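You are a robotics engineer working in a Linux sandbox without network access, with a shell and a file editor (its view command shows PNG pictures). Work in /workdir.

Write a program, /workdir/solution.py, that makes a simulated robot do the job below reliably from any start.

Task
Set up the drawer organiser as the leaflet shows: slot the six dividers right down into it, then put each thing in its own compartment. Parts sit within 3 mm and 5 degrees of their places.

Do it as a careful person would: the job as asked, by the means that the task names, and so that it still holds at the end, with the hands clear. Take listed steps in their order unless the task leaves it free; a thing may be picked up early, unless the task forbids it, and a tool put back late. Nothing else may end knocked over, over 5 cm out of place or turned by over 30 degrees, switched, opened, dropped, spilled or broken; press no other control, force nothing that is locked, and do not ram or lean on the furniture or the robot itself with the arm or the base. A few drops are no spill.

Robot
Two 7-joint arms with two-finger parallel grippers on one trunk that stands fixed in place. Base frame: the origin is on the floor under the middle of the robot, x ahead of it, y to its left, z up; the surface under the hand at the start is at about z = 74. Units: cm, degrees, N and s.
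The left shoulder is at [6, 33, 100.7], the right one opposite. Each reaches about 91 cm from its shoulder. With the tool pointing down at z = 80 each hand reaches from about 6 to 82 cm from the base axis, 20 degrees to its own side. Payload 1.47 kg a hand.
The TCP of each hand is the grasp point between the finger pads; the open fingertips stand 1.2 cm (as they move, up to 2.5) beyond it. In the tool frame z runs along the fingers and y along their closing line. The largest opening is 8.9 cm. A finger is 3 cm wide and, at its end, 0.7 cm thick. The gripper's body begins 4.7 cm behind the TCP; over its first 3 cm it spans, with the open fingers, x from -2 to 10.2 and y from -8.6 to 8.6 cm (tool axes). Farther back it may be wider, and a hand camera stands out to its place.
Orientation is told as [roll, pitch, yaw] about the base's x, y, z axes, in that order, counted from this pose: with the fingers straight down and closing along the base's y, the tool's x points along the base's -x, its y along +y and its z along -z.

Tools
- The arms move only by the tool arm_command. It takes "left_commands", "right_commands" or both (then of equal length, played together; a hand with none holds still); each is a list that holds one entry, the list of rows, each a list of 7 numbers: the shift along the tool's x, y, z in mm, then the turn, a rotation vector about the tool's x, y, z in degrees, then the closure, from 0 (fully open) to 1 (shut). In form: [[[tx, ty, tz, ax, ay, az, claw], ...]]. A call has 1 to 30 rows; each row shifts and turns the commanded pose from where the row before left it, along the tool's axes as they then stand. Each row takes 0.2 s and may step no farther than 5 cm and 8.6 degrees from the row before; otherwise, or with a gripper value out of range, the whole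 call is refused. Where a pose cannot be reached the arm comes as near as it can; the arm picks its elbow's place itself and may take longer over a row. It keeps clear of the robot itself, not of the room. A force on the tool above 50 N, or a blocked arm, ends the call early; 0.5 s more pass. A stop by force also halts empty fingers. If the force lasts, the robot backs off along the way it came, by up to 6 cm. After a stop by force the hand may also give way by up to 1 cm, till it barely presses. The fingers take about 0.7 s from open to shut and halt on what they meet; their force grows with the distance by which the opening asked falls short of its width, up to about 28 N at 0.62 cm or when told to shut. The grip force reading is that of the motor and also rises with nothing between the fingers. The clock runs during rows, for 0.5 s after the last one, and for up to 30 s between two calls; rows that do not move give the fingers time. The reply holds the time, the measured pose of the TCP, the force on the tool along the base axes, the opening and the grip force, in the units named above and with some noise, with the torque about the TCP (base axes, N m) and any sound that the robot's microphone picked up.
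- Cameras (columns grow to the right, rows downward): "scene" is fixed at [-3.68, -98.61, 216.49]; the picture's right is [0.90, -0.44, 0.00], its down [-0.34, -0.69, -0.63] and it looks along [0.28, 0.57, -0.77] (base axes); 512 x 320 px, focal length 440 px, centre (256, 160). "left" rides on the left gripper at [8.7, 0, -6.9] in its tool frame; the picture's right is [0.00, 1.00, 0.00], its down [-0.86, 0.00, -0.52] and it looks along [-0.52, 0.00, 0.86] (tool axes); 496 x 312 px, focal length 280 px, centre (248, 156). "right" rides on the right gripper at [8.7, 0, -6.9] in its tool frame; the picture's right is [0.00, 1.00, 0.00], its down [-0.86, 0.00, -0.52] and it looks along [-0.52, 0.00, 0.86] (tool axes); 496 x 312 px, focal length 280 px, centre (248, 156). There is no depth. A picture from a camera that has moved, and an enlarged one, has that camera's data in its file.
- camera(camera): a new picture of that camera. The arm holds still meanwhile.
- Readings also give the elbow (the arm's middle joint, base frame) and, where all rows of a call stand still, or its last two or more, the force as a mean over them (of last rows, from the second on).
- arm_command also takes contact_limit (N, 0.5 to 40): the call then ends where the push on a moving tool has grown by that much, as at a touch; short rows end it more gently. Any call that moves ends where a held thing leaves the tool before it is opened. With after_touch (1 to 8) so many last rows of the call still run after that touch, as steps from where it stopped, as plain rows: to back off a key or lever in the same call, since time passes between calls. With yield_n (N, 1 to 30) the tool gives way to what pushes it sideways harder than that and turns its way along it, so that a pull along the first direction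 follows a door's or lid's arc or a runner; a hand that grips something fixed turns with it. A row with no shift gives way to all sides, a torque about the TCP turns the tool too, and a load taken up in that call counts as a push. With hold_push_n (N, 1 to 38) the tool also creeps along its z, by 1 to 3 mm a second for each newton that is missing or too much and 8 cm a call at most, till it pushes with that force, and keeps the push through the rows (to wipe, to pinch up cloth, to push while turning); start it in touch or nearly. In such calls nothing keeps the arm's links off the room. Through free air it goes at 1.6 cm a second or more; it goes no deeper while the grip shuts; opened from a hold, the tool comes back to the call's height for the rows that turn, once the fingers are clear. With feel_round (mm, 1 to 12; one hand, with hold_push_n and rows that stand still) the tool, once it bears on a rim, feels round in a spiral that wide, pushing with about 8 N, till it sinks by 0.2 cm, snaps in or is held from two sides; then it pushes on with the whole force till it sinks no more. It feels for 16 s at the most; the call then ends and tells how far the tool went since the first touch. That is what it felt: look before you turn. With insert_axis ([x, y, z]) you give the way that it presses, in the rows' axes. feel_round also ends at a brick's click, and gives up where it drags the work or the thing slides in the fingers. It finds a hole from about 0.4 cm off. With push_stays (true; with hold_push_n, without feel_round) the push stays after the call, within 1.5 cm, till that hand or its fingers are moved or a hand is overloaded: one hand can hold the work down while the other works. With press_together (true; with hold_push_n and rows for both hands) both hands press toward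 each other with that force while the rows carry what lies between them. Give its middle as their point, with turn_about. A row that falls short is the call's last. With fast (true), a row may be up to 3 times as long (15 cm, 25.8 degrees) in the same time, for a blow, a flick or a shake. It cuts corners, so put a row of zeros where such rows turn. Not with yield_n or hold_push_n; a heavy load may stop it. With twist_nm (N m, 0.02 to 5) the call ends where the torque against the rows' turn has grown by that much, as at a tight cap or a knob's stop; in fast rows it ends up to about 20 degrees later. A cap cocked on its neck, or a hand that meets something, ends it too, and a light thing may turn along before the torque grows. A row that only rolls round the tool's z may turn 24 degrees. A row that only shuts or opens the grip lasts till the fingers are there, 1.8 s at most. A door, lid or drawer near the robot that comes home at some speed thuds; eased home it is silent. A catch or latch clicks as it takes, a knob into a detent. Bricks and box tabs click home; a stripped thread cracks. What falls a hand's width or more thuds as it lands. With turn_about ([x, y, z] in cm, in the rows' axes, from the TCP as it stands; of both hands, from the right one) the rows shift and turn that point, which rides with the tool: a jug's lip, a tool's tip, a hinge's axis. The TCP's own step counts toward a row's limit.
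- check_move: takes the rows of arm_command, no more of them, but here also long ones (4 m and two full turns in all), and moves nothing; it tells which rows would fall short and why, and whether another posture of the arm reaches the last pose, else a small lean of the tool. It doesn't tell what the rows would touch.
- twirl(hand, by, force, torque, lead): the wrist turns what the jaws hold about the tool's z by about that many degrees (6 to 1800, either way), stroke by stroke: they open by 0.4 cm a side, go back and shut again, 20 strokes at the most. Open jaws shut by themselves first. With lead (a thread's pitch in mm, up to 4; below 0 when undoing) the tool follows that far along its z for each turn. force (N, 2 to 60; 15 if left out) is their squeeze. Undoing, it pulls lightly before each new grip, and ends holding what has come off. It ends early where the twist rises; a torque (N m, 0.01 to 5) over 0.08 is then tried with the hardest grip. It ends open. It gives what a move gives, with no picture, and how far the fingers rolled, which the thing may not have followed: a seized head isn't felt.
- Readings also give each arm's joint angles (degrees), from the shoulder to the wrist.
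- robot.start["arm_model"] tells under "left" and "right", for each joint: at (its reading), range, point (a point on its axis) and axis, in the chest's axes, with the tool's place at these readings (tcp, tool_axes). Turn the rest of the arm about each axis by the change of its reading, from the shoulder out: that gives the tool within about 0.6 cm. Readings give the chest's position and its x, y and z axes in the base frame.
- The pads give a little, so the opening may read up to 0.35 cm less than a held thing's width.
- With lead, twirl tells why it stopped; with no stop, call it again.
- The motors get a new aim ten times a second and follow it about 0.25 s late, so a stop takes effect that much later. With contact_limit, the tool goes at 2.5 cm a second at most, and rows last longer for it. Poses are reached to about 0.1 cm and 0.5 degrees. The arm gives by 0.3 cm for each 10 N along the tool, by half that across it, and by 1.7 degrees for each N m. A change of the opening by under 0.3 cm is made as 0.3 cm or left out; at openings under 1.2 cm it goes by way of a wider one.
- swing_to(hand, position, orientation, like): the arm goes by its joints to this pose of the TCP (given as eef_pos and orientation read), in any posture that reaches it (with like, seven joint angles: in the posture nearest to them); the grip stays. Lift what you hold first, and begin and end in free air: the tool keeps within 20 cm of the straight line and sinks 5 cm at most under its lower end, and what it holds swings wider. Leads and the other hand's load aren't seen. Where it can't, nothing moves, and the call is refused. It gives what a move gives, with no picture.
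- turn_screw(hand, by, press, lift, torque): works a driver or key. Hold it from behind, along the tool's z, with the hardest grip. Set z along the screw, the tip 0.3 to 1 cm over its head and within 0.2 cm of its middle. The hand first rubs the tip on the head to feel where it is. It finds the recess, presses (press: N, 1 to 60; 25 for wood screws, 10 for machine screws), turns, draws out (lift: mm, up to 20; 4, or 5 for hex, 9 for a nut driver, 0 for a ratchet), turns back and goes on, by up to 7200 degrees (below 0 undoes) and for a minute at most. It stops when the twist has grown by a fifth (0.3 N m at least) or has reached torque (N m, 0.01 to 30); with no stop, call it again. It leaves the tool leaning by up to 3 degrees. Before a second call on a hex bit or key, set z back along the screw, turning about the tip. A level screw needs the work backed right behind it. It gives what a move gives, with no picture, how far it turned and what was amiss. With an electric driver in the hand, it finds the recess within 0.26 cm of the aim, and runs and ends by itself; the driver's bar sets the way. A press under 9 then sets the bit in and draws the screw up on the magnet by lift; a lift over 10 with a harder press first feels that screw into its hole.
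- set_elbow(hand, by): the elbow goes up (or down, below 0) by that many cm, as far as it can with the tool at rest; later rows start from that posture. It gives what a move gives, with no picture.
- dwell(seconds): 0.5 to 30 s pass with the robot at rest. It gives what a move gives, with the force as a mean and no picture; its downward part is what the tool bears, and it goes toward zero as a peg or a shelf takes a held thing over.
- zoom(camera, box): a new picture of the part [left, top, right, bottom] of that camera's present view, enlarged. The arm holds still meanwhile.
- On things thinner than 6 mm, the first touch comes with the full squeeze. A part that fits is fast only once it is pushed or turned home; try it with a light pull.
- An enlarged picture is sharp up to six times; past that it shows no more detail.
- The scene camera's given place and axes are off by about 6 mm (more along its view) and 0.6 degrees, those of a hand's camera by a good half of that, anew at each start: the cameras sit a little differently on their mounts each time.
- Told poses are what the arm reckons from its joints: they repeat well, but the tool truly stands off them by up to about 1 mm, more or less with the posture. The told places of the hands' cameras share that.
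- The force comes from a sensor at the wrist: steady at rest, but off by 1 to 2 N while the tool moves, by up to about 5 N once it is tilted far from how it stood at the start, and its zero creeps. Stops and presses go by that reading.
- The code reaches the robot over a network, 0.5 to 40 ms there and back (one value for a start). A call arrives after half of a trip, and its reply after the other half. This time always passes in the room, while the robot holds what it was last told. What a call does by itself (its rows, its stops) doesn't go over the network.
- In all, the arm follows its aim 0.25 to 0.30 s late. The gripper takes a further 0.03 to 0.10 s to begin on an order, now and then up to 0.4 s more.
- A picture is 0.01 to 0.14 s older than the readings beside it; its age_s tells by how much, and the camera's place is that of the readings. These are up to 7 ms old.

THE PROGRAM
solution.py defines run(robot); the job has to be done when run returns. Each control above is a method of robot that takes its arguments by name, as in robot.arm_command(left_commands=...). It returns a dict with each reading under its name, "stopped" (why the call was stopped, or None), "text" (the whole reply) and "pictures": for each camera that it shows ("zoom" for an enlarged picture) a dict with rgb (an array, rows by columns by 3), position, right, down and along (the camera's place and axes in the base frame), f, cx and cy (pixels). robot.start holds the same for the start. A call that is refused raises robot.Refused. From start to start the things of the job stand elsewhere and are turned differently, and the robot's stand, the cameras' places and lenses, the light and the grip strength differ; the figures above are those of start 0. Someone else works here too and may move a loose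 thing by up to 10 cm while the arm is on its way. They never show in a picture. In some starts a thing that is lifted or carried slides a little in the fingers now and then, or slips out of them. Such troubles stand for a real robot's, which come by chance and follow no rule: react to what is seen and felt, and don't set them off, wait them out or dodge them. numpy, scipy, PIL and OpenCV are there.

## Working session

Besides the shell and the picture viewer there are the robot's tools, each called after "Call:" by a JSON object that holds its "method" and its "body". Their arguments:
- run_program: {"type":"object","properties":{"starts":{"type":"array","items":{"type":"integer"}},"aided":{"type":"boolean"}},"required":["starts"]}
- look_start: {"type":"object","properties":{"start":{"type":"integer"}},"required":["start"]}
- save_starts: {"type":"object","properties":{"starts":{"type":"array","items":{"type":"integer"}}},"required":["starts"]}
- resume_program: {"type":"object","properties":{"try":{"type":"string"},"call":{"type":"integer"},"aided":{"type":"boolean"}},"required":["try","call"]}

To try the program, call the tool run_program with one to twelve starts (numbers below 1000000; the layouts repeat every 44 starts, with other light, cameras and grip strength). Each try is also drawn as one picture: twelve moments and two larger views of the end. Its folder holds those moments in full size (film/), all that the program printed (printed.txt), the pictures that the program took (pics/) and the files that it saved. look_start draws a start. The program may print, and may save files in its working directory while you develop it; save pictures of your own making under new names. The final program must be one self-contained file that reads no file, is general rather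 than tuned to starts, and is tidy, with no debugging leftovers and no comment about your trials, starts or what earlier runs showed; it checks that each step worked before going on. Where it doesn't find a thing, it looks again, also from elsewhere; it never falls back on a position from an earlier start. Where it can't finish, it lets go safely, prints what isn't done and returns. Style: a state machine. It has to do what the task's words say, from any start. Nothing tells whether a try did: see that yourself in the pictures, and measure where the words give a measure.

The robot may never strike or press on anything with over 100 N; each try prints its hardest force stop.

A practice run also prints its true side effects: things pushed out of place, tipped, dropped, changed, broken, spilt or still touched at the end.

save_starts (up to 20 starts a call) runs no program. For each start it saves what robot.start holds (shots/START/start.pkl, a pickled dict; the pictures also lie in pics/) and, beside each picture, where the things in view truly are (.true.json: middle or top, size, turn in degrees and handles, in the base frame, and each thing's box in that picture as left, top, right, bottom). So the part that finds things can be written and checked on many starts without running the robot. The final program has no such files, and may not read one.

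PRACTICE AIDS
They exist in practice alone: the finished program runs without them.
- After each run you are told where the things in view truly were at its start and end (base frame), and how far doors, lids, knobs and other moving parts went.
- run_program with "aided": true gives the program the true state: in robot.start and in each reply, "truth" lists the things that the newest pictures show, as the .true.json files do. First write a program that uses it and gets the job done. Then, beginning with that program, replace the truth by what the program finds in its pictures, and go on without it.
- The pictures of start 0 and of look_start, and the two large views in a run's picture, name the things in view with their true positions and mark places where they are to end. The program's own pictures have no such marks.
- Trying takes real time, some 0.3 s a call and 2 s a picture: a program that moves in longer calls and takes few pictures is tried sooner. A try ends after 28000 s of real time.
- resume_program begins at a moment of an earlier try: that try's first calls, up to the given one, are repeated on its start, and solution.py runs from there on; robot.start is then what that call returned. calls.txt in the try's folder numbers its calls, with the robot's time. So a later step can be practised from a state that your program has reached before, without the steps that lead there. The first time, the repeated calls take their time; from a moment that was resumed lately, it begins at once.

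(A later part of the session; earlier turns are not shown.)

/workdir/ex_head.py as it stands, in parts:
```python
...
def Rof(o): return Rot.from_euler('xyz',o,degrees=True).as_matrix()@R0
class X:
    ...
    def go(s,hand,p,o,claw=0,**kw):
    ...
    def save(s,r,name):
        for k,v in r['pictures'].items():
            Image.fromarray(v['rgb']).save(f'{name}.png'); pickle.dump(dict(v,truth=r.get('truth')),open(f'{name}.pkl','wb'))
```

View /workdir/pics/leaflet.png

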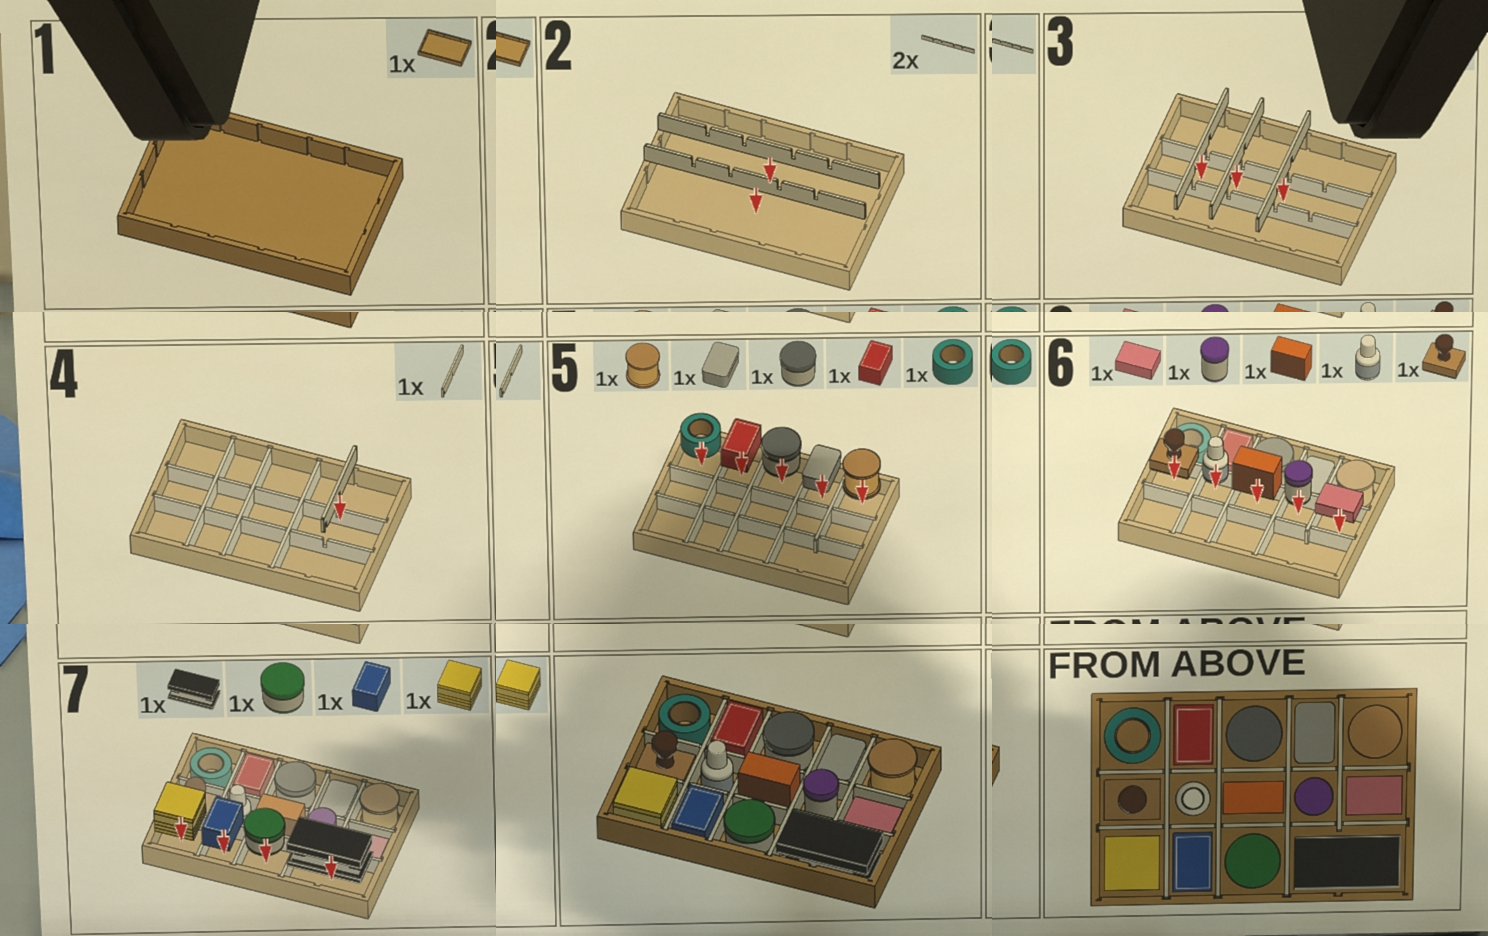

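View /workdir/pics/v.png

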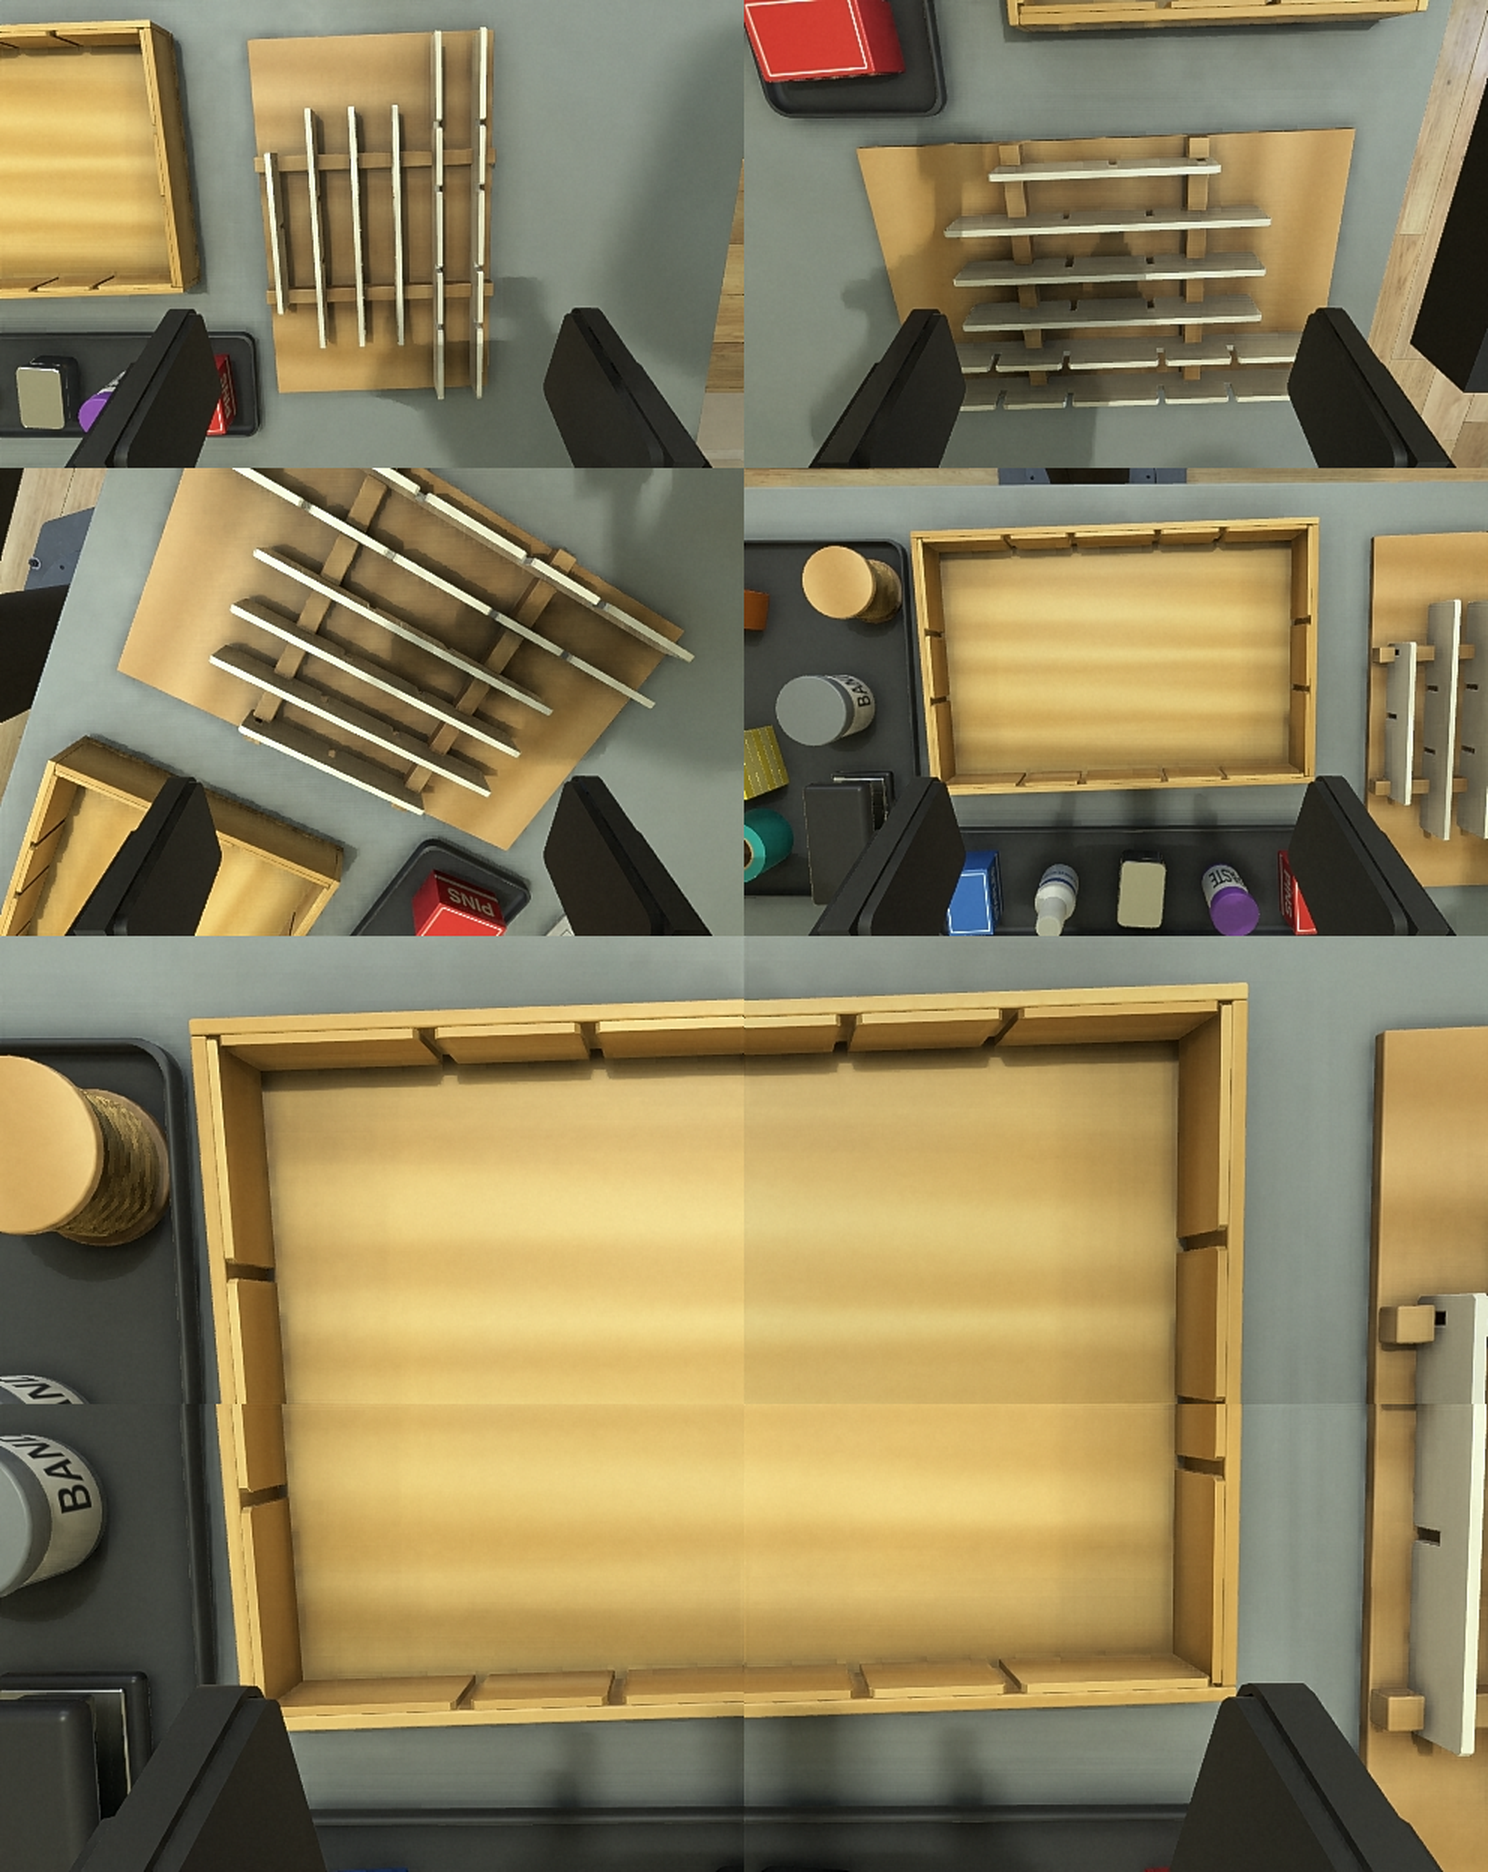

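```bash
cd /workdir
cat ex_head.py > solution.py; cat >> solution.py <<'E'
def aim(x,hand,cam,target,yaw,claw=0):
    # put the camera at cam looking at target
    d=np.array(target,float)-cam; d/=np.linalg.norm(d)
    el=np.degrees(np.arccos(-d[2]))
    if el>1: yaw=yaw+((np.degrees(np.arctan2(d[1],d[0]))-yaw+180)%360-180)
    o=[0,31.2-el,yaw]; R=Rof(o)
    x.go(hand,list(np.round(np.array(cam)-R@[8.7,0,-6.9],2)),o,claw)
def zat(x,hand,P,mag,name):
    v=x.robot.camera(camera=hand)['pictures'][hand] if not hasattr(x,'v') or x.v is None else x.v
    x.v=v
    q=np.array(P)-v['position']; u=v['cx']+v['f']*(q@v['right'])/(q@v['along']); w=v['cy']+v['f']*(q@v['down'])/(q@v['along'])
    a,b=248/mag,156/mag
    u=min(max(u,a),496-a); w=min(max(w,b),312-b)
    x.save(x.robot.zoom(camera=hand,box=[float(u-a),float(w-b),float(u+a),float(w+b)]),name)
def run(robot):
    x=X(robot)
    C=np.array([38.7,5.6,0]); a=np.radians(-88); U=np.array([np.cos(a),np.sin(a),0]); V=np.array([-U[1],U[0],0]); Z=np.array([0,0,1.])
    x.go('right',[43,-25,108],[0,0,-30])
    P=C+U*-3.3+V*9.4+Z*77.6
    aim(x,'left',P+[0,0,16],P,10); x.v=None; zat(x,'left',P,6,'slot_top')
    aim(x,'left',P+[-13,-0.45,9],P,0); x.v=None; zat(x,'left',P-Z*1.2,4,'slot_side'); zat(x,'left',P-Z*.3,6,'slot_side6')
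    P=C+U*-14.4+V*2.65+Z*77.6
    aim(x,'left',P+[0,0,16],P,10); x.v=None; zat(x,'left',P,6,'slot2_top')
    P=C+U*-14.4+V*9.4+Z*77.6
    aim(x,'left',P+[0,0,16],P,10); x.v=None; zat(x,'left',P,6,'corner_top')
    x.go('left',[43,20,98],[0,0,90])
    x.go('left',[43.4,40.9,90],[0,0,182])
    x.go('left',[43.4,40.9,90],[0,0,182],0.75)
    x.go('left',[43.4,40.9,78.2],[0,0,182],0.75,contact_limit=5)
    x.save(robot.camera(camera='left'),'pre')
    x.go('left',[43.4,40.9,78.2],[0,0,182],1)
    x.go('left',[43.4,40.9,95],[0,0,182],1)
    x.save(robot.camera(camera='left'),'held')
    x.go('left',[45,10,100],[0,0,182],1)
    P=np.array([45,10,99.])
    x.go('right',[45,-20,105],[0,0,-90]); x.go('right',[45,-20,105],[0,0,-180]);x.go('right',[45,-20,105],[0,0,-270])
    aim(x,'right',P+[0,-30,2],P,-270); x.v=None; x.save(robot.camera(camera='right'),'side')
    zat(x,'right',P+[13,0,0],5,'side_a'); zat(x,'right',P+[0,0,0],3,'side_b'); zat(x,'right',P+[6,0,0],5,'side_c')
    x.go('left',[45,10,100],[0,0,130],1)
    x.go('left',[45,10,100],[0,0,90],1)
    zat(x,'right',P+[0,0,3],2,'fing')
E
```

```text
(no output)
```

Call:
{"method": "run_program", "body": {"starts": [17]}}

```text
start 17: the program ran to its end; ended at 47 s after 35 calls; force stops 0; side effects: do long1 is still touched; picture: runs/005_start17/film.png
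truly, at the start (base frame, cm): drawer organiser middle [38.7, 5.6, 75.8], turned -88.0 degrees; long divider middle [43.3, 44.1, 76.0], turned 2.0 degrees; long divider middle [43.4, 40.9, 76.0], turned 2.0 degrees; cross divider middle [43.5, 37.7, 76.0], turned 2.0 degrees; cross divider middle [43.6, 34.5, 76.0], turned 2.0 degrees; cross divider middle [43.7, 31.3, 76.0], turned 2.0 degrees; short divider middle [43.9, 28.1, 76.0], turned 2.0 degrees; memo cube middle [47.0, -25.8, 76.5], turned -168.0 degrees; staple box middle [58.0, -6.7, 76.1], turned -87.0 degrees; paper clip tub middle [34.3, -35.2, 76.4], turned -90.0 degrees; hole punch middle [52.8, -16.2, 76.6], turned 0.0 degrees; address stamp middle [42.8, -36.2, 77.3], turned -106.0 degrees; correction fluid bottle middle [58.0, 0.3, 77.7], turned -90.0 degrees; battery carton middle [34.0, -26.0, 77.0], turned -102.0 degrees; paste pot middle [58.0, 14.3, 77.0], turned -90.0 degrees; block rubber middle [51.7, -33.8, 75.4], turned 110.0 degrees
truly, at the end (base frame, cm): drawer organiser middle [38.7, 5.6, 75.8], turned -88.0 degrees; long divider middle [43.3, 44.1, 76.0], turned 2.0 degrees; long divider middle [44.9, 9.9, 97.8], turned -90.0 degrees; cross divider middle [43.5, 37.7, 76.0], turned 2.0 degrees; cross divider middle [43.6, 34.5, 76.0], turned 2.0 degrees; cross divider middle [43.7, 31.3, 76.0], turned 2.0 degrees; short divider middle [43.9, 28.1, 76.0], turned 2.0 degrees; memo cube middle [47.0, -25.8, 76.5], turned -168.0 degrees; staple box middle [58.0, -6.7, 76.1], turned -87.0 degrees; paper clip tub middle [34.3, -35.2, 76.4], turned -90.0 degrees; hole punch middle [52.8, -16.2, 76.6], turned 0.0 degrees; address stamp middle [42.8, -36.2, 77.3], turned -106.0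 degrees; correction fluid bottle middle [58.0, 0.3, 77.7], turned -90.0 degrees; battery carton middle [34.0, -26.0, 77.0], turned -102.0 degrees; paste pot middle [58.0, 14.3, 77.0], turned -90.0 degrees; block rubber middle [51.7, -33.8, 75.4], turned 110.0 degrees
[59.6, 3.4, -28.2, 143.5, -42.0, 17.3, -107.8] None
left [np.float64(44.65), np.float64(20.76), np.float64(83.19)] [0, np.float64(31.2), 10] -> [44.66, 20.65, 83.26] [0.1, 31.3, 10.1] [0.1, -0.8, 0.1] 8.89 [38.1, 24.2, -29.4, 111.5, 21.1, 79.1, -172.1] None
left [np.float64(51.4), np.float64(20.99), np.float64(83.19)] [0, np.float64(31.2), 10] -> [51.38, 21.05, 83.16] [0.2, 31.3, 10.1] [-0.1, -0.7, 0.3] 8.89 [31.2, 35.8, -26.9, 93.6, 22.8, 86.3, -173.5] None
left [43, 20, 98] [0, 0, 90] -> [42.97, 20.03, 98.02] [-0.5, 0.0, 90.1] [0.0, 0.2, 0.0] 8.89 [49.6, -17.9, -27.4, 131.0, -9.2, 64.7, -62.7] None
left [43.4, 40.9, 90] [0, 0, 182] -> [43.31, 40.87, 89.95] [0.1, 0.0, -178.2] [0.0, 0.0, 0.0] 8.89 [21.9, -13.9, -33.1, 141.1, -9.6, 51.1, -2.5] None
left [43.4, 40.9, 90] [0, 0, 182] -> [43.43, 40.87, 90.04] [0.1, 0.0, -177.7] [0.1, 0.4, 0.0] 2.17 [21.9, -13.8, -33.0, 140.8, -9.5, 51.2, -2.1] None
left [43.4, 40.9, 78.2] [0, 0, 182] -> [43.37, 40.92, 78.16] [0.1, -0.1, -178.1] [0.0, 0.0, 0.0] 2.17 [22.4, 5.9, -33.5, 147.0, 7.0, 28.4, -15.3] None
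left [43.4, 40.9, 78.2] [0, 0, 182] -> [43.37, 40.91, 78.16] [-0.4, -0.1, -178.1] [0.1, 0.1, 0.0] 0.42 [22.7, 5.9, -33.6, 147.1, 6.0, 28.2, -14.3] None
left [43.4, 40.9, 95] [0, 0, 182] -> [43.43, 40.95, 95.07] [0.1, -0.1, -178.1] [0.3, 0.2, -0.5] 0.42 [23.8, -18.7, -33.3, 135.5, -11.5, 60.9, -0.5] None
left [45, 10, 100] [0, 0, 182] -> [44.99, 9.98, 100.02] [0.2, -0.1, -178.1] [0.0, 0.3, -0.4] 0.42 [37.9, -4.4, -7.2, 116.3, -0.3, 68.1, 32.7] None
right [45, -20, 105] [0, 0, -90] -> [45.06, -19.98, 104.97] [0.0, 0.1, -89.9] [-0.1, -0.3, 0.3] 8.89 [41.6, -14.2, -20.5, 117.1, -5.0, 76.2, -67.2] None
right [45, -20, 105] [0, 0, -180] -> [45.04, -20.0, 105.03] [0.0, 0.1, 179.9] [0.1, -0.3, 0.3] 8.89 [33.9, -13.7, -13.7, 117.2, -3.4, 76.1, 21.4] None
right [45, -20, 105] [0, 0, -270] -> [45.02, -19.99, 105.04] [0.0, 0.1, 90.1] [0.0, -0.3, 0.3] 8.89 [22.9, -13.2, -3.9, 117.1, -1.0, 76.1, 109.2] None
right [np.float64(45.0), np.float64(-9.36), np.float64(104.17)] [0, np.float64(-54.985925165709645), np.float64(-270.0)] -> [45.0, -9.38, 104.16] [0.3, -55.1, 89.6] [-0.7, -0.2, 0.5] 8.89 [28.8, -13.7, -18.1, 132.5, 58.2, 63.4, 71.6] None
left [45, 10, 100] [0, 0, 130] -> [45.06, 10.01, 100.01] [-0.1, 0.2, 130.3] [0.0, 0.1, -0.5] 0.42 [38.6, -4.5, -7.9, 116.5, -0.7, 67.8, -18.7] None
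left [45, 10, 100] [0, 0, 90] -> [44.95, 10.02, 99.94] [-0.2, -0.2, 90.2] [-0.2, 0.1, -0.5] 0.42 [39.3, -4.5, -8.4, 116.5, -0.9, 67.9, -58.5] None
```

```bash
cd /workdir; cat > mont.py <<'E'
import sys
from PIL import Image, ImageDraw
def mont(files,cols,out='/workdir/pics/v.png',scale=1.0):
    ims=[Image.open(f).convert('RGB') for f in files]
    w=max(i.width for i in ims);h=max(i.height for i in ims)
    W=Image.new('RGB',(w*cols,h*((len(ims)+cols-1)//cols)))
    for k,i in enumerate(ims):
        ImageDraw.Draw(i).text((2,2),files[k].split('/')[-1][:-4],fill=(255,0,255))
        W.paste(i,(w*(k%cols),h*(k//cols)))
    if scale!=1: W=W.resize((int(W.width*scale),int(W.height*scale)),Image.LANCZOS)
    W.save(out)
if __name__=='__main__':
    mont([f if f.endswith('.png') else f+'.png' for f in sys.argv[3:]],int(sys.argv[1]),scale=float(sys.argv[2]))
E
cd runs/005_start17; python3 ../../mont.py 3 1 slot_top slot_side slot_side6 slot2_top corner_top pre held side side_a side_b side_c fing
```

```text
(no output)
```

View /workdir/pics/v.png

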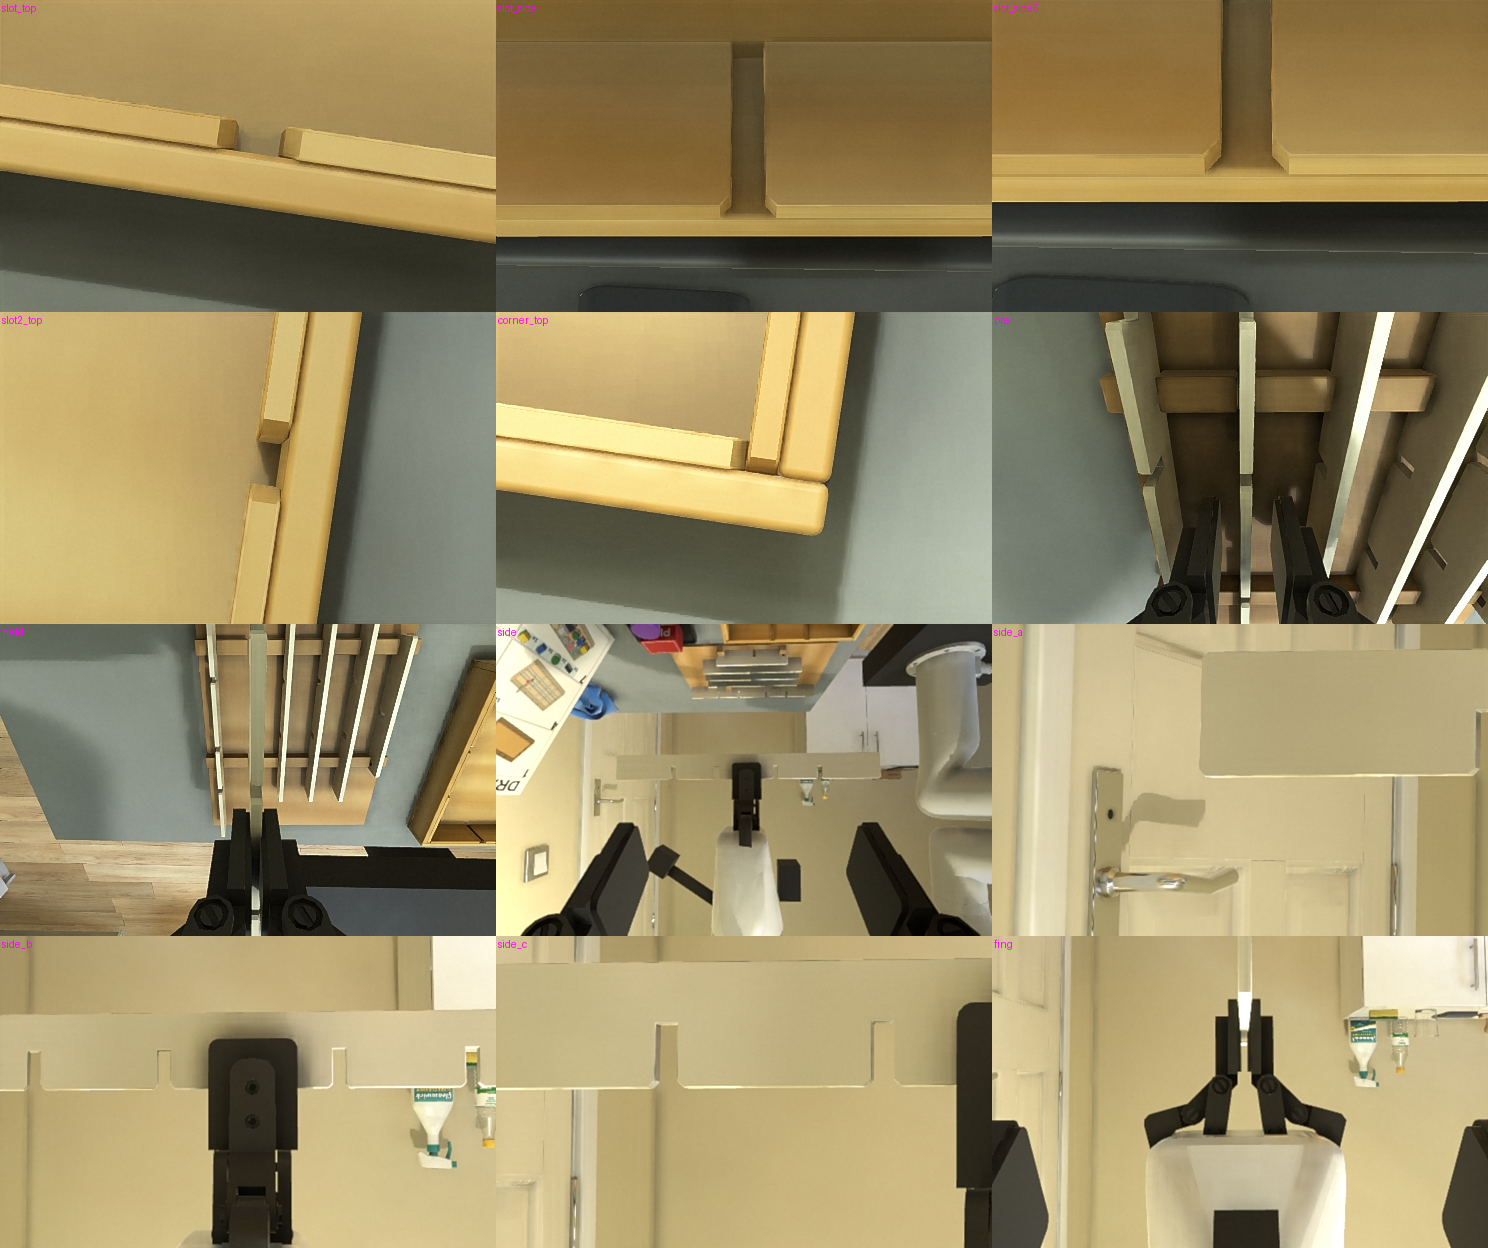

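```bash
cd /workdir; cat > ex_head.py <<'E'
import numpy as np, pickle
from PIL import Image
from scipy.spatial.transform import Rotation as Rot
R0=np.diag([-1.,1,-1])
def Rof(o): return Rot.from_euler('xyz',o,degrees=True).as_matrix()@R0
class X:
    def __init__(s,robot): s.robot=robot; s.last=dict(robot.start); s.v=None; s.log=open('log.txt','w')
    def pr(s,*a): print(*a,file=s.log,flush=True)
    def st(s,hand,tag=''):
        l=s.last
        s.pr(tag,hand,l['t'],l[hand+'_eef_pos'],l[hand+'_orientation'],l[hand+'_contact_force'],l[hand+'_moment'],l[hand+'_width'],l[hand+'_grasp_force'],l[hand+'_joint angles'],l['stopped'])
    def rows(s,hand,rows,**kw):
        s.last=s.robot.arm_command(**{hand+'_commands':[[list(map(float,r)) for r in rows]]},**kw); s.v=None
    def go(s,hand,p,o,claw=0,**kw):
        last=s.last
        p0=np.array(last[hand+'_eef_pos']);Ra=Rof(last[hand+'_orientation']);Rb=Rof(o)
        rv=Rot.from_matrix(Ra.T@Rb).as_rotvec(degrees=True)
        n=int(max(np.linalg.norm(np.array(p)-p0)/4,np.linalg.norm(rv)/8,1))+1
        rows=[];R=Ra
        for i in range(n):
            rows.append(list(R.T@(np.array(p)-p0)/n*10)+list(rv/n)+[claw])
            R=R@Rot.from_rotvec(rv/n,degrees=True).as_matrix()
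        rows+= [[0,0,0,0,0,0,claw]]*3
        s.rows(hand,rows,**kw); s.st(hand,f'go {np.round(p,2).tolist()} {np.round(o,1).tolist()}')
    def save(s,r,name):
        for k,v in r['pictures'].items():
            Image.fromarray(v['rgb']).save(f'{name}.png'); pickle.dump(dict(v,truth=r.get('truth'),last={a:b for a,b in s.last.items() if a!='pictures'}),open(f'{name}.pkl','wb'))
            return v
    def shot(s,hand,name): s.v=s.save(s.robot.camera(camera=hand),name)
    def aim(x,hand,cam,target,yaw,claw=0):
        d=np.array(target,float)-cam; d/=np.linalg.norm(d)
        el=np.degrees(np.arccos(-d[2]))
        if el>1: yaw=yaw+((np.degrees(np.arctan2(d[1],d[0]))-yaw+180)%360-180)
        o=[0,31.2-el,yaw]; R=Rof(o)
        x.go(hand,list(np.round(np.array(cam)-R@[8.7,0,-6.9],2)),o,claw)
    def zat(x,hand,P,mag,name):
        if x.v is None: x.v=x.robot.camera(camera=hand)['pictures'][hand]
        v=x.v
        q=np.array(P)-v['position']; u=v['cx']+v['f']*(q@v['right'])/(q@v['along']); w=v['cy']+v['f']*(q@v['down'])/(q@v['along'])
        a,b=248/mag,156/mag
        u=min(max(u,a),496-a); w=min(max(w,b),312-b)
        x.save(x.robot.zoom(camera=hand,box=[float(u-a),float(w-b),float(u+a),float(w+b)]),name)
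E
cat ex_head.py > solution.py; cat >> solution.py <<'E'
def run(robot):
    x=X(robot)
    T={t['name']:t for t in robot.start['truth']}
    C=np.array(T['drawer organiser']['centre']); C[2]=77.6
    x.go('right',[40,-30,108],[0,0,-30])
    h='left'
    x.go(h,C+[0,0,8],[0,0,90])
    for i in range(3): x.rows(h,[[0,0,0,0,0,0,0]]*2); x.st(h,'still')
    for i in range(5): x.rows(h,[[.3,0,0,0,0,0,0]]+[[0]*7]); x.st(h,'x.3')
    for i in range(5): x.rows(h,[[-.3,0,0,0,0,0,0]]+[[0]*7]); x.st(h,'x-.3')
    for i in range(5): x.rows(h,[[0,0,0,0,0,.1,0]]+[[0]*7]); x.st(h,'z.1')
    for i in range(7): x.rows(h,[[0,0,0,0,0,-.1,0]]+[[0]*7]); x.st(h,'z-.1')
    for i in range(4): x.rows(h,[[0,0,5,0,0,0,0]]+[[0]*7]); x.st(h,'down')
    for i in range(4): x.rows(h,[[0,0,-5,0,0,0,0]]+[[0]*7]); x.st(h,'up')
    for h,sg in (('left',1),('right',-1)):
        k=0
        for yaw in (10,90,180,270):
            for el,d in ((0,30),(31,33),(15,24)):
                a=np.radians(yaw*sg); e=np.radians(el)
                cam=C-d*np.array([np.sin(e)*np.cos(a),np.sin(e)*np.sin(a),-np.cos(e)])
                x.aim(h,cam,C,yaw*sg); x.shot(h,f'{h}{k:02d}'); k+=1
        x.go(h,[40,35*sg,105],[0,0,180])
E
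```

```text
(no output)
```

Call:
{"method": "run_program", "body": {"starts": [1], "aided": true}}

```text
start 1: the program ran to its end; ended at 106 s after 85 calls; force stops 0; side effects: none; picture: runs/006_start1/film.png
truly, at the start (base frame, cm): drawer organiser middle [47.7, 16.5, 75.8], turned -91.0 degrees; long divider middle [54.5, 53.5, 76.0], turned 0.0 degrees; long divider middle [54.5, 50.3, 76.0], turned 0.0 degrees; cross divider middle [54.5, 47.1, 76.0], turned 0.0 degrees; cross divider middle [54.5, 43.9, 76.0], turned 0.0 degrees; cross divider middle [54.5, 40.7, 76.0], turned 0.0 degrees; short divider middle [54.5, 37.5, 76.0], turned 0.0 degrees; memo cube middle [53.7, -16.0, 76.5], turned -81.0 degrees; staple box middle [68.0, 3.3, 76.1], turned -87.0 degrees; paper clip tub middle [44.3, -25.2, 76.4], turned -90.0 degrees; hole punch middle [62.8, -6.2, 76.6], turned 0.0 degrees; address stamp middle [54.0, -25.2, 77.3], turned -70.0 degrees; correction fluid bottle middle [68.0, 10.3, 77.7], turned -90.0 degrees; battery carton middle [42.7, -14.3, 77.0], turned 169.0 degrees; paste pot middle [68.0, 24.3, 77.0], turned -90.0 degrees; block rubber middle [63.8, -24.8, 75.4], turned -115.0 degrees
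truly, at the end (base frame, cm): drawer organiser middle [47.7, 16.5, 75.8], turned -91.0 degrees; long divider middle [54.5, 53.5, 76.0], turned 0.0 degrees; long divider middle [54.5, 50.3, 76.0], turned 0.0 degrees; cross divider middle [54.5, 47.1, 76.0], turned 0.0 degrees; cross divider middle [54.5, 43.9, 76.0], turned 0.0 degrees; cross divider middle [54.5, 40.7, 76.0], turned 0.0 degrees; short divider middle [54.5, 37.5, 76.0], turned 0.0 degrees; staple box middle [68.0, 3.3, 76.1], turned -87.0 degrees; paper clip tub middle [44.3, -25.2, 76.4], turned -90.0 degrees; hole punch middle [62.8, -6.2, 76.6], turned 0.0 degrees; correction fluid bottle middle [68.0, 10.3, 77.7], turned -90.0 degrees; battery carton middle [42.7, -14.3, 77.0], turned 169.0 degrees; paste pot middle [68.0, 24.3, 77.0], turned -90.0 degrees; block rubber middle [63.8, -24.8, 75.4], turned -115.0 degrees; washi tape roll middle [62.3, -16.4, 75.9], turned -162.0 degrees; drawing pin box middle [68.0, 31.3, 76.1], turned -86.0 degrees
```

```bash
cd /workdir/runs/006_start1; cut -c1-170 log.txt | head -45; grep -h "ORIEN\|allow" printed.txt | head -3; python3 ../../mont.py 4 0.75 left{00..11} right{00..11}
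```

```text
go [40, -30, 108] [0, 0, -30] right 2.4 [39.94, -30.03, 108.0] [0.0, 0.0, -30.1] [-0.2, -0.1, -0.1] [0.01, -0.03, 0.0] 8.88 0.1 [23.0, -27.7, -13.7, 123.8, -6.4, 83.3, -1
go [47.7, 16.5, 85.6] [0, 0, 90] left 5.9 [47.7, 16.49, 85.63] [-0.1, -0.3, 90.0] [-0.1, -0.3, -0.2] [0.04, -0.02, 0.0] 8.88 0.0 [64.1, 6.8, -42.8, 130.7, 6.2, 44.5, -72.
still left 6.9 [47.71, 16.49, 85.63] [-0.1, -0.3, 90.0] [-0.1, -0.2, 0.0] [0.03, -0.01, 0.0] 8.88 0.1 [64.1, 6.8, -42.8, 130.6, 6.2, 44.5, -72.9] None
still left 7.9 [47.71, 16.49, 85.63] [-0.1, -0.3, 90.0] [0.2, -0.1, 0.0] [0.02, 0.02, 0.0] 8.88 0.0 [64.1, 6.8, -42.8, 130.7, 6.2, 44.5, -72.9] None
still left 8.8 [47.71, 16.49, 85.63] [-0.1, -0.3, 90.0] [0.0, -0.4, -0.1] [0.05, -0.01, 0.0] 8.88 0.1 [64.1, 6.8, -42.8, 130.6, 6.2, 44.5, -72.9] None
x.3 left 9.8 [47.71, 16.49, 85.63] [-0.1, -0.3, 90.0] [0.1, -0.3, 0.0] [0.04, 0.01, 0.0] 8.88 0.1 [64.1, 6.8, -42.8, 130.7, 6.2, 44.5, -72.9] None
x.3 left 10.8 [47.71, 16.49, 85.63] [-0.1, -0.3, 90.0] [0.0, -0.3, -0.1] [0.04, 0.0, 0.0] 8.88 0.0 [64.1, 6.8, -42.8, 130.7, 6.2, 44.5, -72.9] None
x.3 left 11.8 [47.71, 16.39, 85.64] [-0.1, -0.3, 90.0] [-0.1, -0.3, 0.0] [0.04, -0.02, 0.0] 8.88 0.0 [64.1, 7.0, -42.7, 130.5, 6.3, 44.5, -72.9] None
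x.3 left 12.7 [47.71, 16.39, 85.64] [-0.1, -0.3, 90.0] [-0.1, -0.4, 0.0] [0.06, -0.02, 0.0] 8.88 0.1 [64.1, 7.0, -42.7, 130.5, 6.3, 44.5, -72.9] None
x.3 left 13.7 [47.71, 16.39, 85.64] [-0.1, -0.3, 90.0] [-0.1, -0.4, -0.1] [0.06, -0.01, 0.0] 8.88 0.0 [64.1, 7.0, -42.7, 130.5, 6.3, 44.5, -72.9] None
x-.3 left 14.7 [47.71, 16.39, 85.64] [-0.1, -0.3, 90.0] [-0.1, -0.4, -0.2] [0.05, -0.01, 0.0] 8.88 0.0 [64.1, 7.0, -42.7, 130.5, 6.3, 44.5, -72.9] None
x-.3 left 15.6 [47.71, 16.39, 85.64] [-0.1, -0.3, 90.0] [-0.2, -0.3, -0.1] [0.04, -0.03, 0.0] 8.88 0.0 [64.1, 7.0, -42.7, 130.5, 6.3, 44.5, -72.9] None
x-.3 left 16.6 [47.71, 16.39, 85.64] [-0.1, -0.3, 90.0] [-0.1, -0.4, 0.1] [0.06, -0.01, 0.0] 8.88 0.0 [64.1, 7.0, -42.7, 130.5, 6.3, 44.5, -72.9] None
x-.3 left 17.6 [47.69, 16.47, 85.62] [-0.1, -0.3, 90.0] [-0.2, -0.5, 0.1] [0.07, -0.02, -0.01] 8.88 0.0 [64.1, 6.8, -42.7, 130.7, 6.2, 44.5, -72.9] None
x-.3 left 18.5 [47.7, 16.47, 85.62] [-0.1, -0.3, 90.0] [-0.1, -0.6, 0.2] [0.08, -0.02, -0.01] 8.88 0.0 [64.1, 6.8, -42.7, 130.6, 6.2, 44.5, -72.9] None
z.1 left 19.5 [47.7, 16.47, 85.62] [-0.1, -0.3, 90.0] [-0.2, -0.4, 0.2] [0.05, -0.03, 0.0] 8.88 0.0 [64.1, 6.8, -42.7, 130.6, 6.2, 44.5, -72.9] None
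z.1 left 20.5 [47.7, 16.47, 85.62] [-0.1, -0.3, 90.0] [-0.2, -0.5, 0.2] [0.08, -0.02, -0.01] 8.88 0.0 [64.1, 6.8, -42.7, 130.6, 6.2, 44.5, -72.9] None
z.1 left 21.4 [47.7, 16.47, 85.62] [-0.1, -0.3, 90.0] [-0.3, -0.4, 0.1] [0.06, -0.04, -0.01] 8.88 0.0 [64.1, 6.8, -42.7, 130.6, 6.2, 44.5, -72.9] None
z.1 left 22.4 [47.7, 16.47, 85.62] [-0.1, -0.3, 89.5] [-0.3, -0.6, 0.1] [0.08, -0.04, -0.01] 8.88 0.0 [64.0, 6.8, -42.7, 130.6, 6.2, 44.5, -73.4] None
z.1 left 23.4 [47.7, 16.47, 85.62] [-0.1, -0.3, 89.5] [-0.3, -0.7, 0.1] [0.1, -0.04, -0.01] 8.88 0.1 [64.0, 6.8, -42.7, 130.6, 6.2, 44.5, -73.4] None
z-.1 left 24.4 [47.7, 16.47, 85.62] [-0.1, -0.3, 89.5] [-0.1, -0.7, 0.1] [0.11, -0.01, -0.01] 8.88 0.1 [64.0, 6.8, -42.7, 130.6, 6.2, 44.5, -73.4] None
z-.1 left 25.3 [47.7, 16.47, 85.62] [-0.1, -0.3, 89.5] [-0.2, -0.6, 0.1] [0.09, -0.03, -0.01] 8.88 0.1 [64.0, 6.8, -42.7, 130.6, 6.2, 44.5, -73.4] None
z-.1 left 26.3 [47.7, 16.47, 85.62] [-0.1, -0.3, 89.5] [-0.2, -0.5, 0.2] [0.06, -0.03, -0.01] 8.88 0.0 [64.0, 6.8, -42.7, 130.6, 6.2, 44.5, -73.4] None
z-.1 left 27.3 [47.7, 16.47, 85.62] [-0.1, -0.3, 90.0] [-0.2, -0.5, 0.3] [0.08, -0.03, 0.0] 8.88 0.0 [64.0, 6.8, -42.7, 130.6, 6.2, 44.5, -72.9] None
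z-.1 left 28.2 [47.7, 16.47, 85.62] [-0.1, -0.3, 90.0] [-0.1, -0.3, 0.2] [0.05, -0.02, 0.0] 8.88 0.0 [64.0, 6.8, -42.7, 130.6, 6.2, 44.5, -72.9] None
z-.1 left 29.2 [47.7, 16.47, 85.62] [-0.1, -0.3, 90.0] [-0.1, -0.4, 0.2] [0.06, -0.02, 0.0] 8.88 0.0 [64.0, 6.8, -42.7, 130.6, 6.2, 44.5, -72.9] None
z-.1 left 30.2 [47.7, 16.47, 85.62] [-0.1, -0.3, 90.0] [-0.3, -0.4, 0.3] [0.06, -0.04, 0.0] 8.88 0.0 [64.0, 6.8, -42.7, 130.6, 6.2, 44.5, -72.9] None
down left 31.1 [47.74, 16.48, 85.13] [-0.1, -0.3, 90.0] [0.0, -0.5, -0.3] [0.07, -0.01, 0.0] 8.88 0.1 [63.7, 7.7, -42.4, 130.8, 7.0, 43.7, -73.5] None
down left 32.1 [47.72, 16.58, 84.62] [-0.1, -0.3, 90.0] [0.2, 0.0, 0.3] [0.0, 0.03, 0.0] 8.88 0.0 [63.4, 8.3, -42.2, 131.2, 7.8, 42.9, -74.1] None
down left 33.1 [47.75, 16.52, 84.13] [-0.1, -0.3, 90.0] [0.4, -0.2, 0.1] [0.03, 0.05, 0.0] 8.88 0.1 [63.1, 9.1, -41.8, 131.3, 8.6, 42.2, -74.6] None
down left 34.0 [47.74, 16.53, 83.63] [-0.1, -0.3, 90.0] [-0.1, -0.1, -0.1] [0.02, -0.02, 0.0] 8.88 0.1 [62.8, 9.9, -41.4, 131.5, 9.4, 41.5, -75.3] None
up left 35.0 [47.72, 16.53, 84.15] [-0.1, -0.3, 90.0] [0.4, -0.2, 0.3] [0.03, 0.05, 0.0] 8.88 0.0 [63.0, 9.0, -41.7, 131.4, 8.5, 42.3, -74.6] None
up left 36.0 [47.72, 16.53, 84.65] [-0.1, -0.2, 90.0] [-0.1, 0.1, 0.1] [-0.03, -0.02, -0.01] 8.88 0.1 [63.1, 8.2, -41.8, 131.2, 7.6, 42.9, -74.0] None
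up left 37.0 [47.68, 16.53, 85.17] [-0.1, -0.3, 90.0] [0.3, -0.2, -0.1] [0.02, 0.04, -0.01] 8.88 0.1 [63.3, 7.4, -42.0, 130.9, 6.7, 43.8, -73.3] None
up left 37.9 [47.69, 16.45, 85.69] [-0.1, -0.3, 90.0] [0.3, -0.3, 0.1] [0.04, 0.04, -0.01] 8.88 0.1 [63.4, 6.7, -42.0, 130.6, 5.9, 44.5, -72.7] None
go [51.51, 17.17, 97.19] [0.0, 31.2, 10.0] left 41.3 [51.57, 17.29, 97.11] [0.0, 31.2, 10.3] [-0.1, -0.4, 0.2] [0.06, -0.03, -0.04] 8.88 0.0 [35.8, 30.4, -32.0, 79.1, 23.
go [39.51, 15.06, 98.96] [0.0, 0.2, 10.0] left 43.4 [39.49, 15.07, 98.99] [-0.2, 0.2, 10.0] [0.3, 0.1, 0.0] [-0.01, 0.04, 0.0] 8.88 0.1 [56.8, -20.2, -25.7, 131.4, -9.0, 
go [47.91, 16.54, 91.73] [0.0, 16.2, 10.0] left 45.4 [47.9, 16.57, 91.72] [0.1, 16.3, 9.9] [-0.3, -0.2, 0.3] [0.04, -0.06, -0.01] 8.88 0.0 [52.0, 12.7, -36.9, 110.7, 14.8
go [47.7, 20.37, 97.19] [0.0, 31.2, 90.0] left 48.9 [47.7, 20.35, 97.23] [0.0, 31.2, 90.0] [0.1, 0.0, 0.0] [-0.02, 0.01, -0.01] 8.88 0.1 [47.1, -11.3, -42.0, 130.0, 27.9,
go [47.7, 8.18, 98.96] [0.0, 0.2, 90.0] left 51.0 [47.68, 8.16, 98.9] [-0.2, 0.3, 90.2] [0.0, -0.2, 0.0] [0.03, 0.0, -0.01] 8.88 0.1 [53.0, 2.1, -22.6, 111.1, 1.0, 66.6, 
go [47.7, 16.72, 91.73] [0.0, 16.2, 90.0] left 53.0 [47.74, 16.76, 91.82] [0.3, 16.1, 89.9] [-0.2, -0.3, -0.1] [0.04, -0.03, 0.0] 8.88 0.0 [45.4, -3.8, -30.1, 131.0, 18.1
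go [43.83, 16.5, 97.19] [0.0, 31.2, 180.0] left 56.7 [43.85, 16.46, 97.14] [0.2, 31.5, -179.8] [0.3, 0.0, -0.3] [-0.01, 0.01, -0.01] 8.88 0.0 [9.8, -29.5, 18.0, 154.2, -1
go [56.02, 16.5, 98.96] [0.0, 0.2, 180.0] left 58.9 [55.96, 16.51, 98.94] [-0.1, 0.2, 179.9] [0.0, 0.0, 0.2] [-0.01, 0.0, -0.01] 8.88 0.0 [9.5, 10.0, 9.6, 101.2, -1.9, 68
go [47.48, 16.5, 91.73] [0.0, 16.2, 180.0] left 60.8 [47.42, 16.53, 91.78] [0.3, 16.0, 179.8] [0.1, 0.0, 0.0] [0.0, 0.02, -0.01] 8.88 0.1 [11.4, -10.2, 12.1, 141.3, -7.0,
go [47.7, 12.63, 97.19] [0.0, 31.2, 270.0] left 64.6 [47.72, 12.58, 97.12] [-0.1, 31.4, -89.8] [-0.4, -0.4, -0.3] [0.08, -0.05, -0.04] 8.88 0.0 [14.9, 15.0, 26.6, 100.2, 
```

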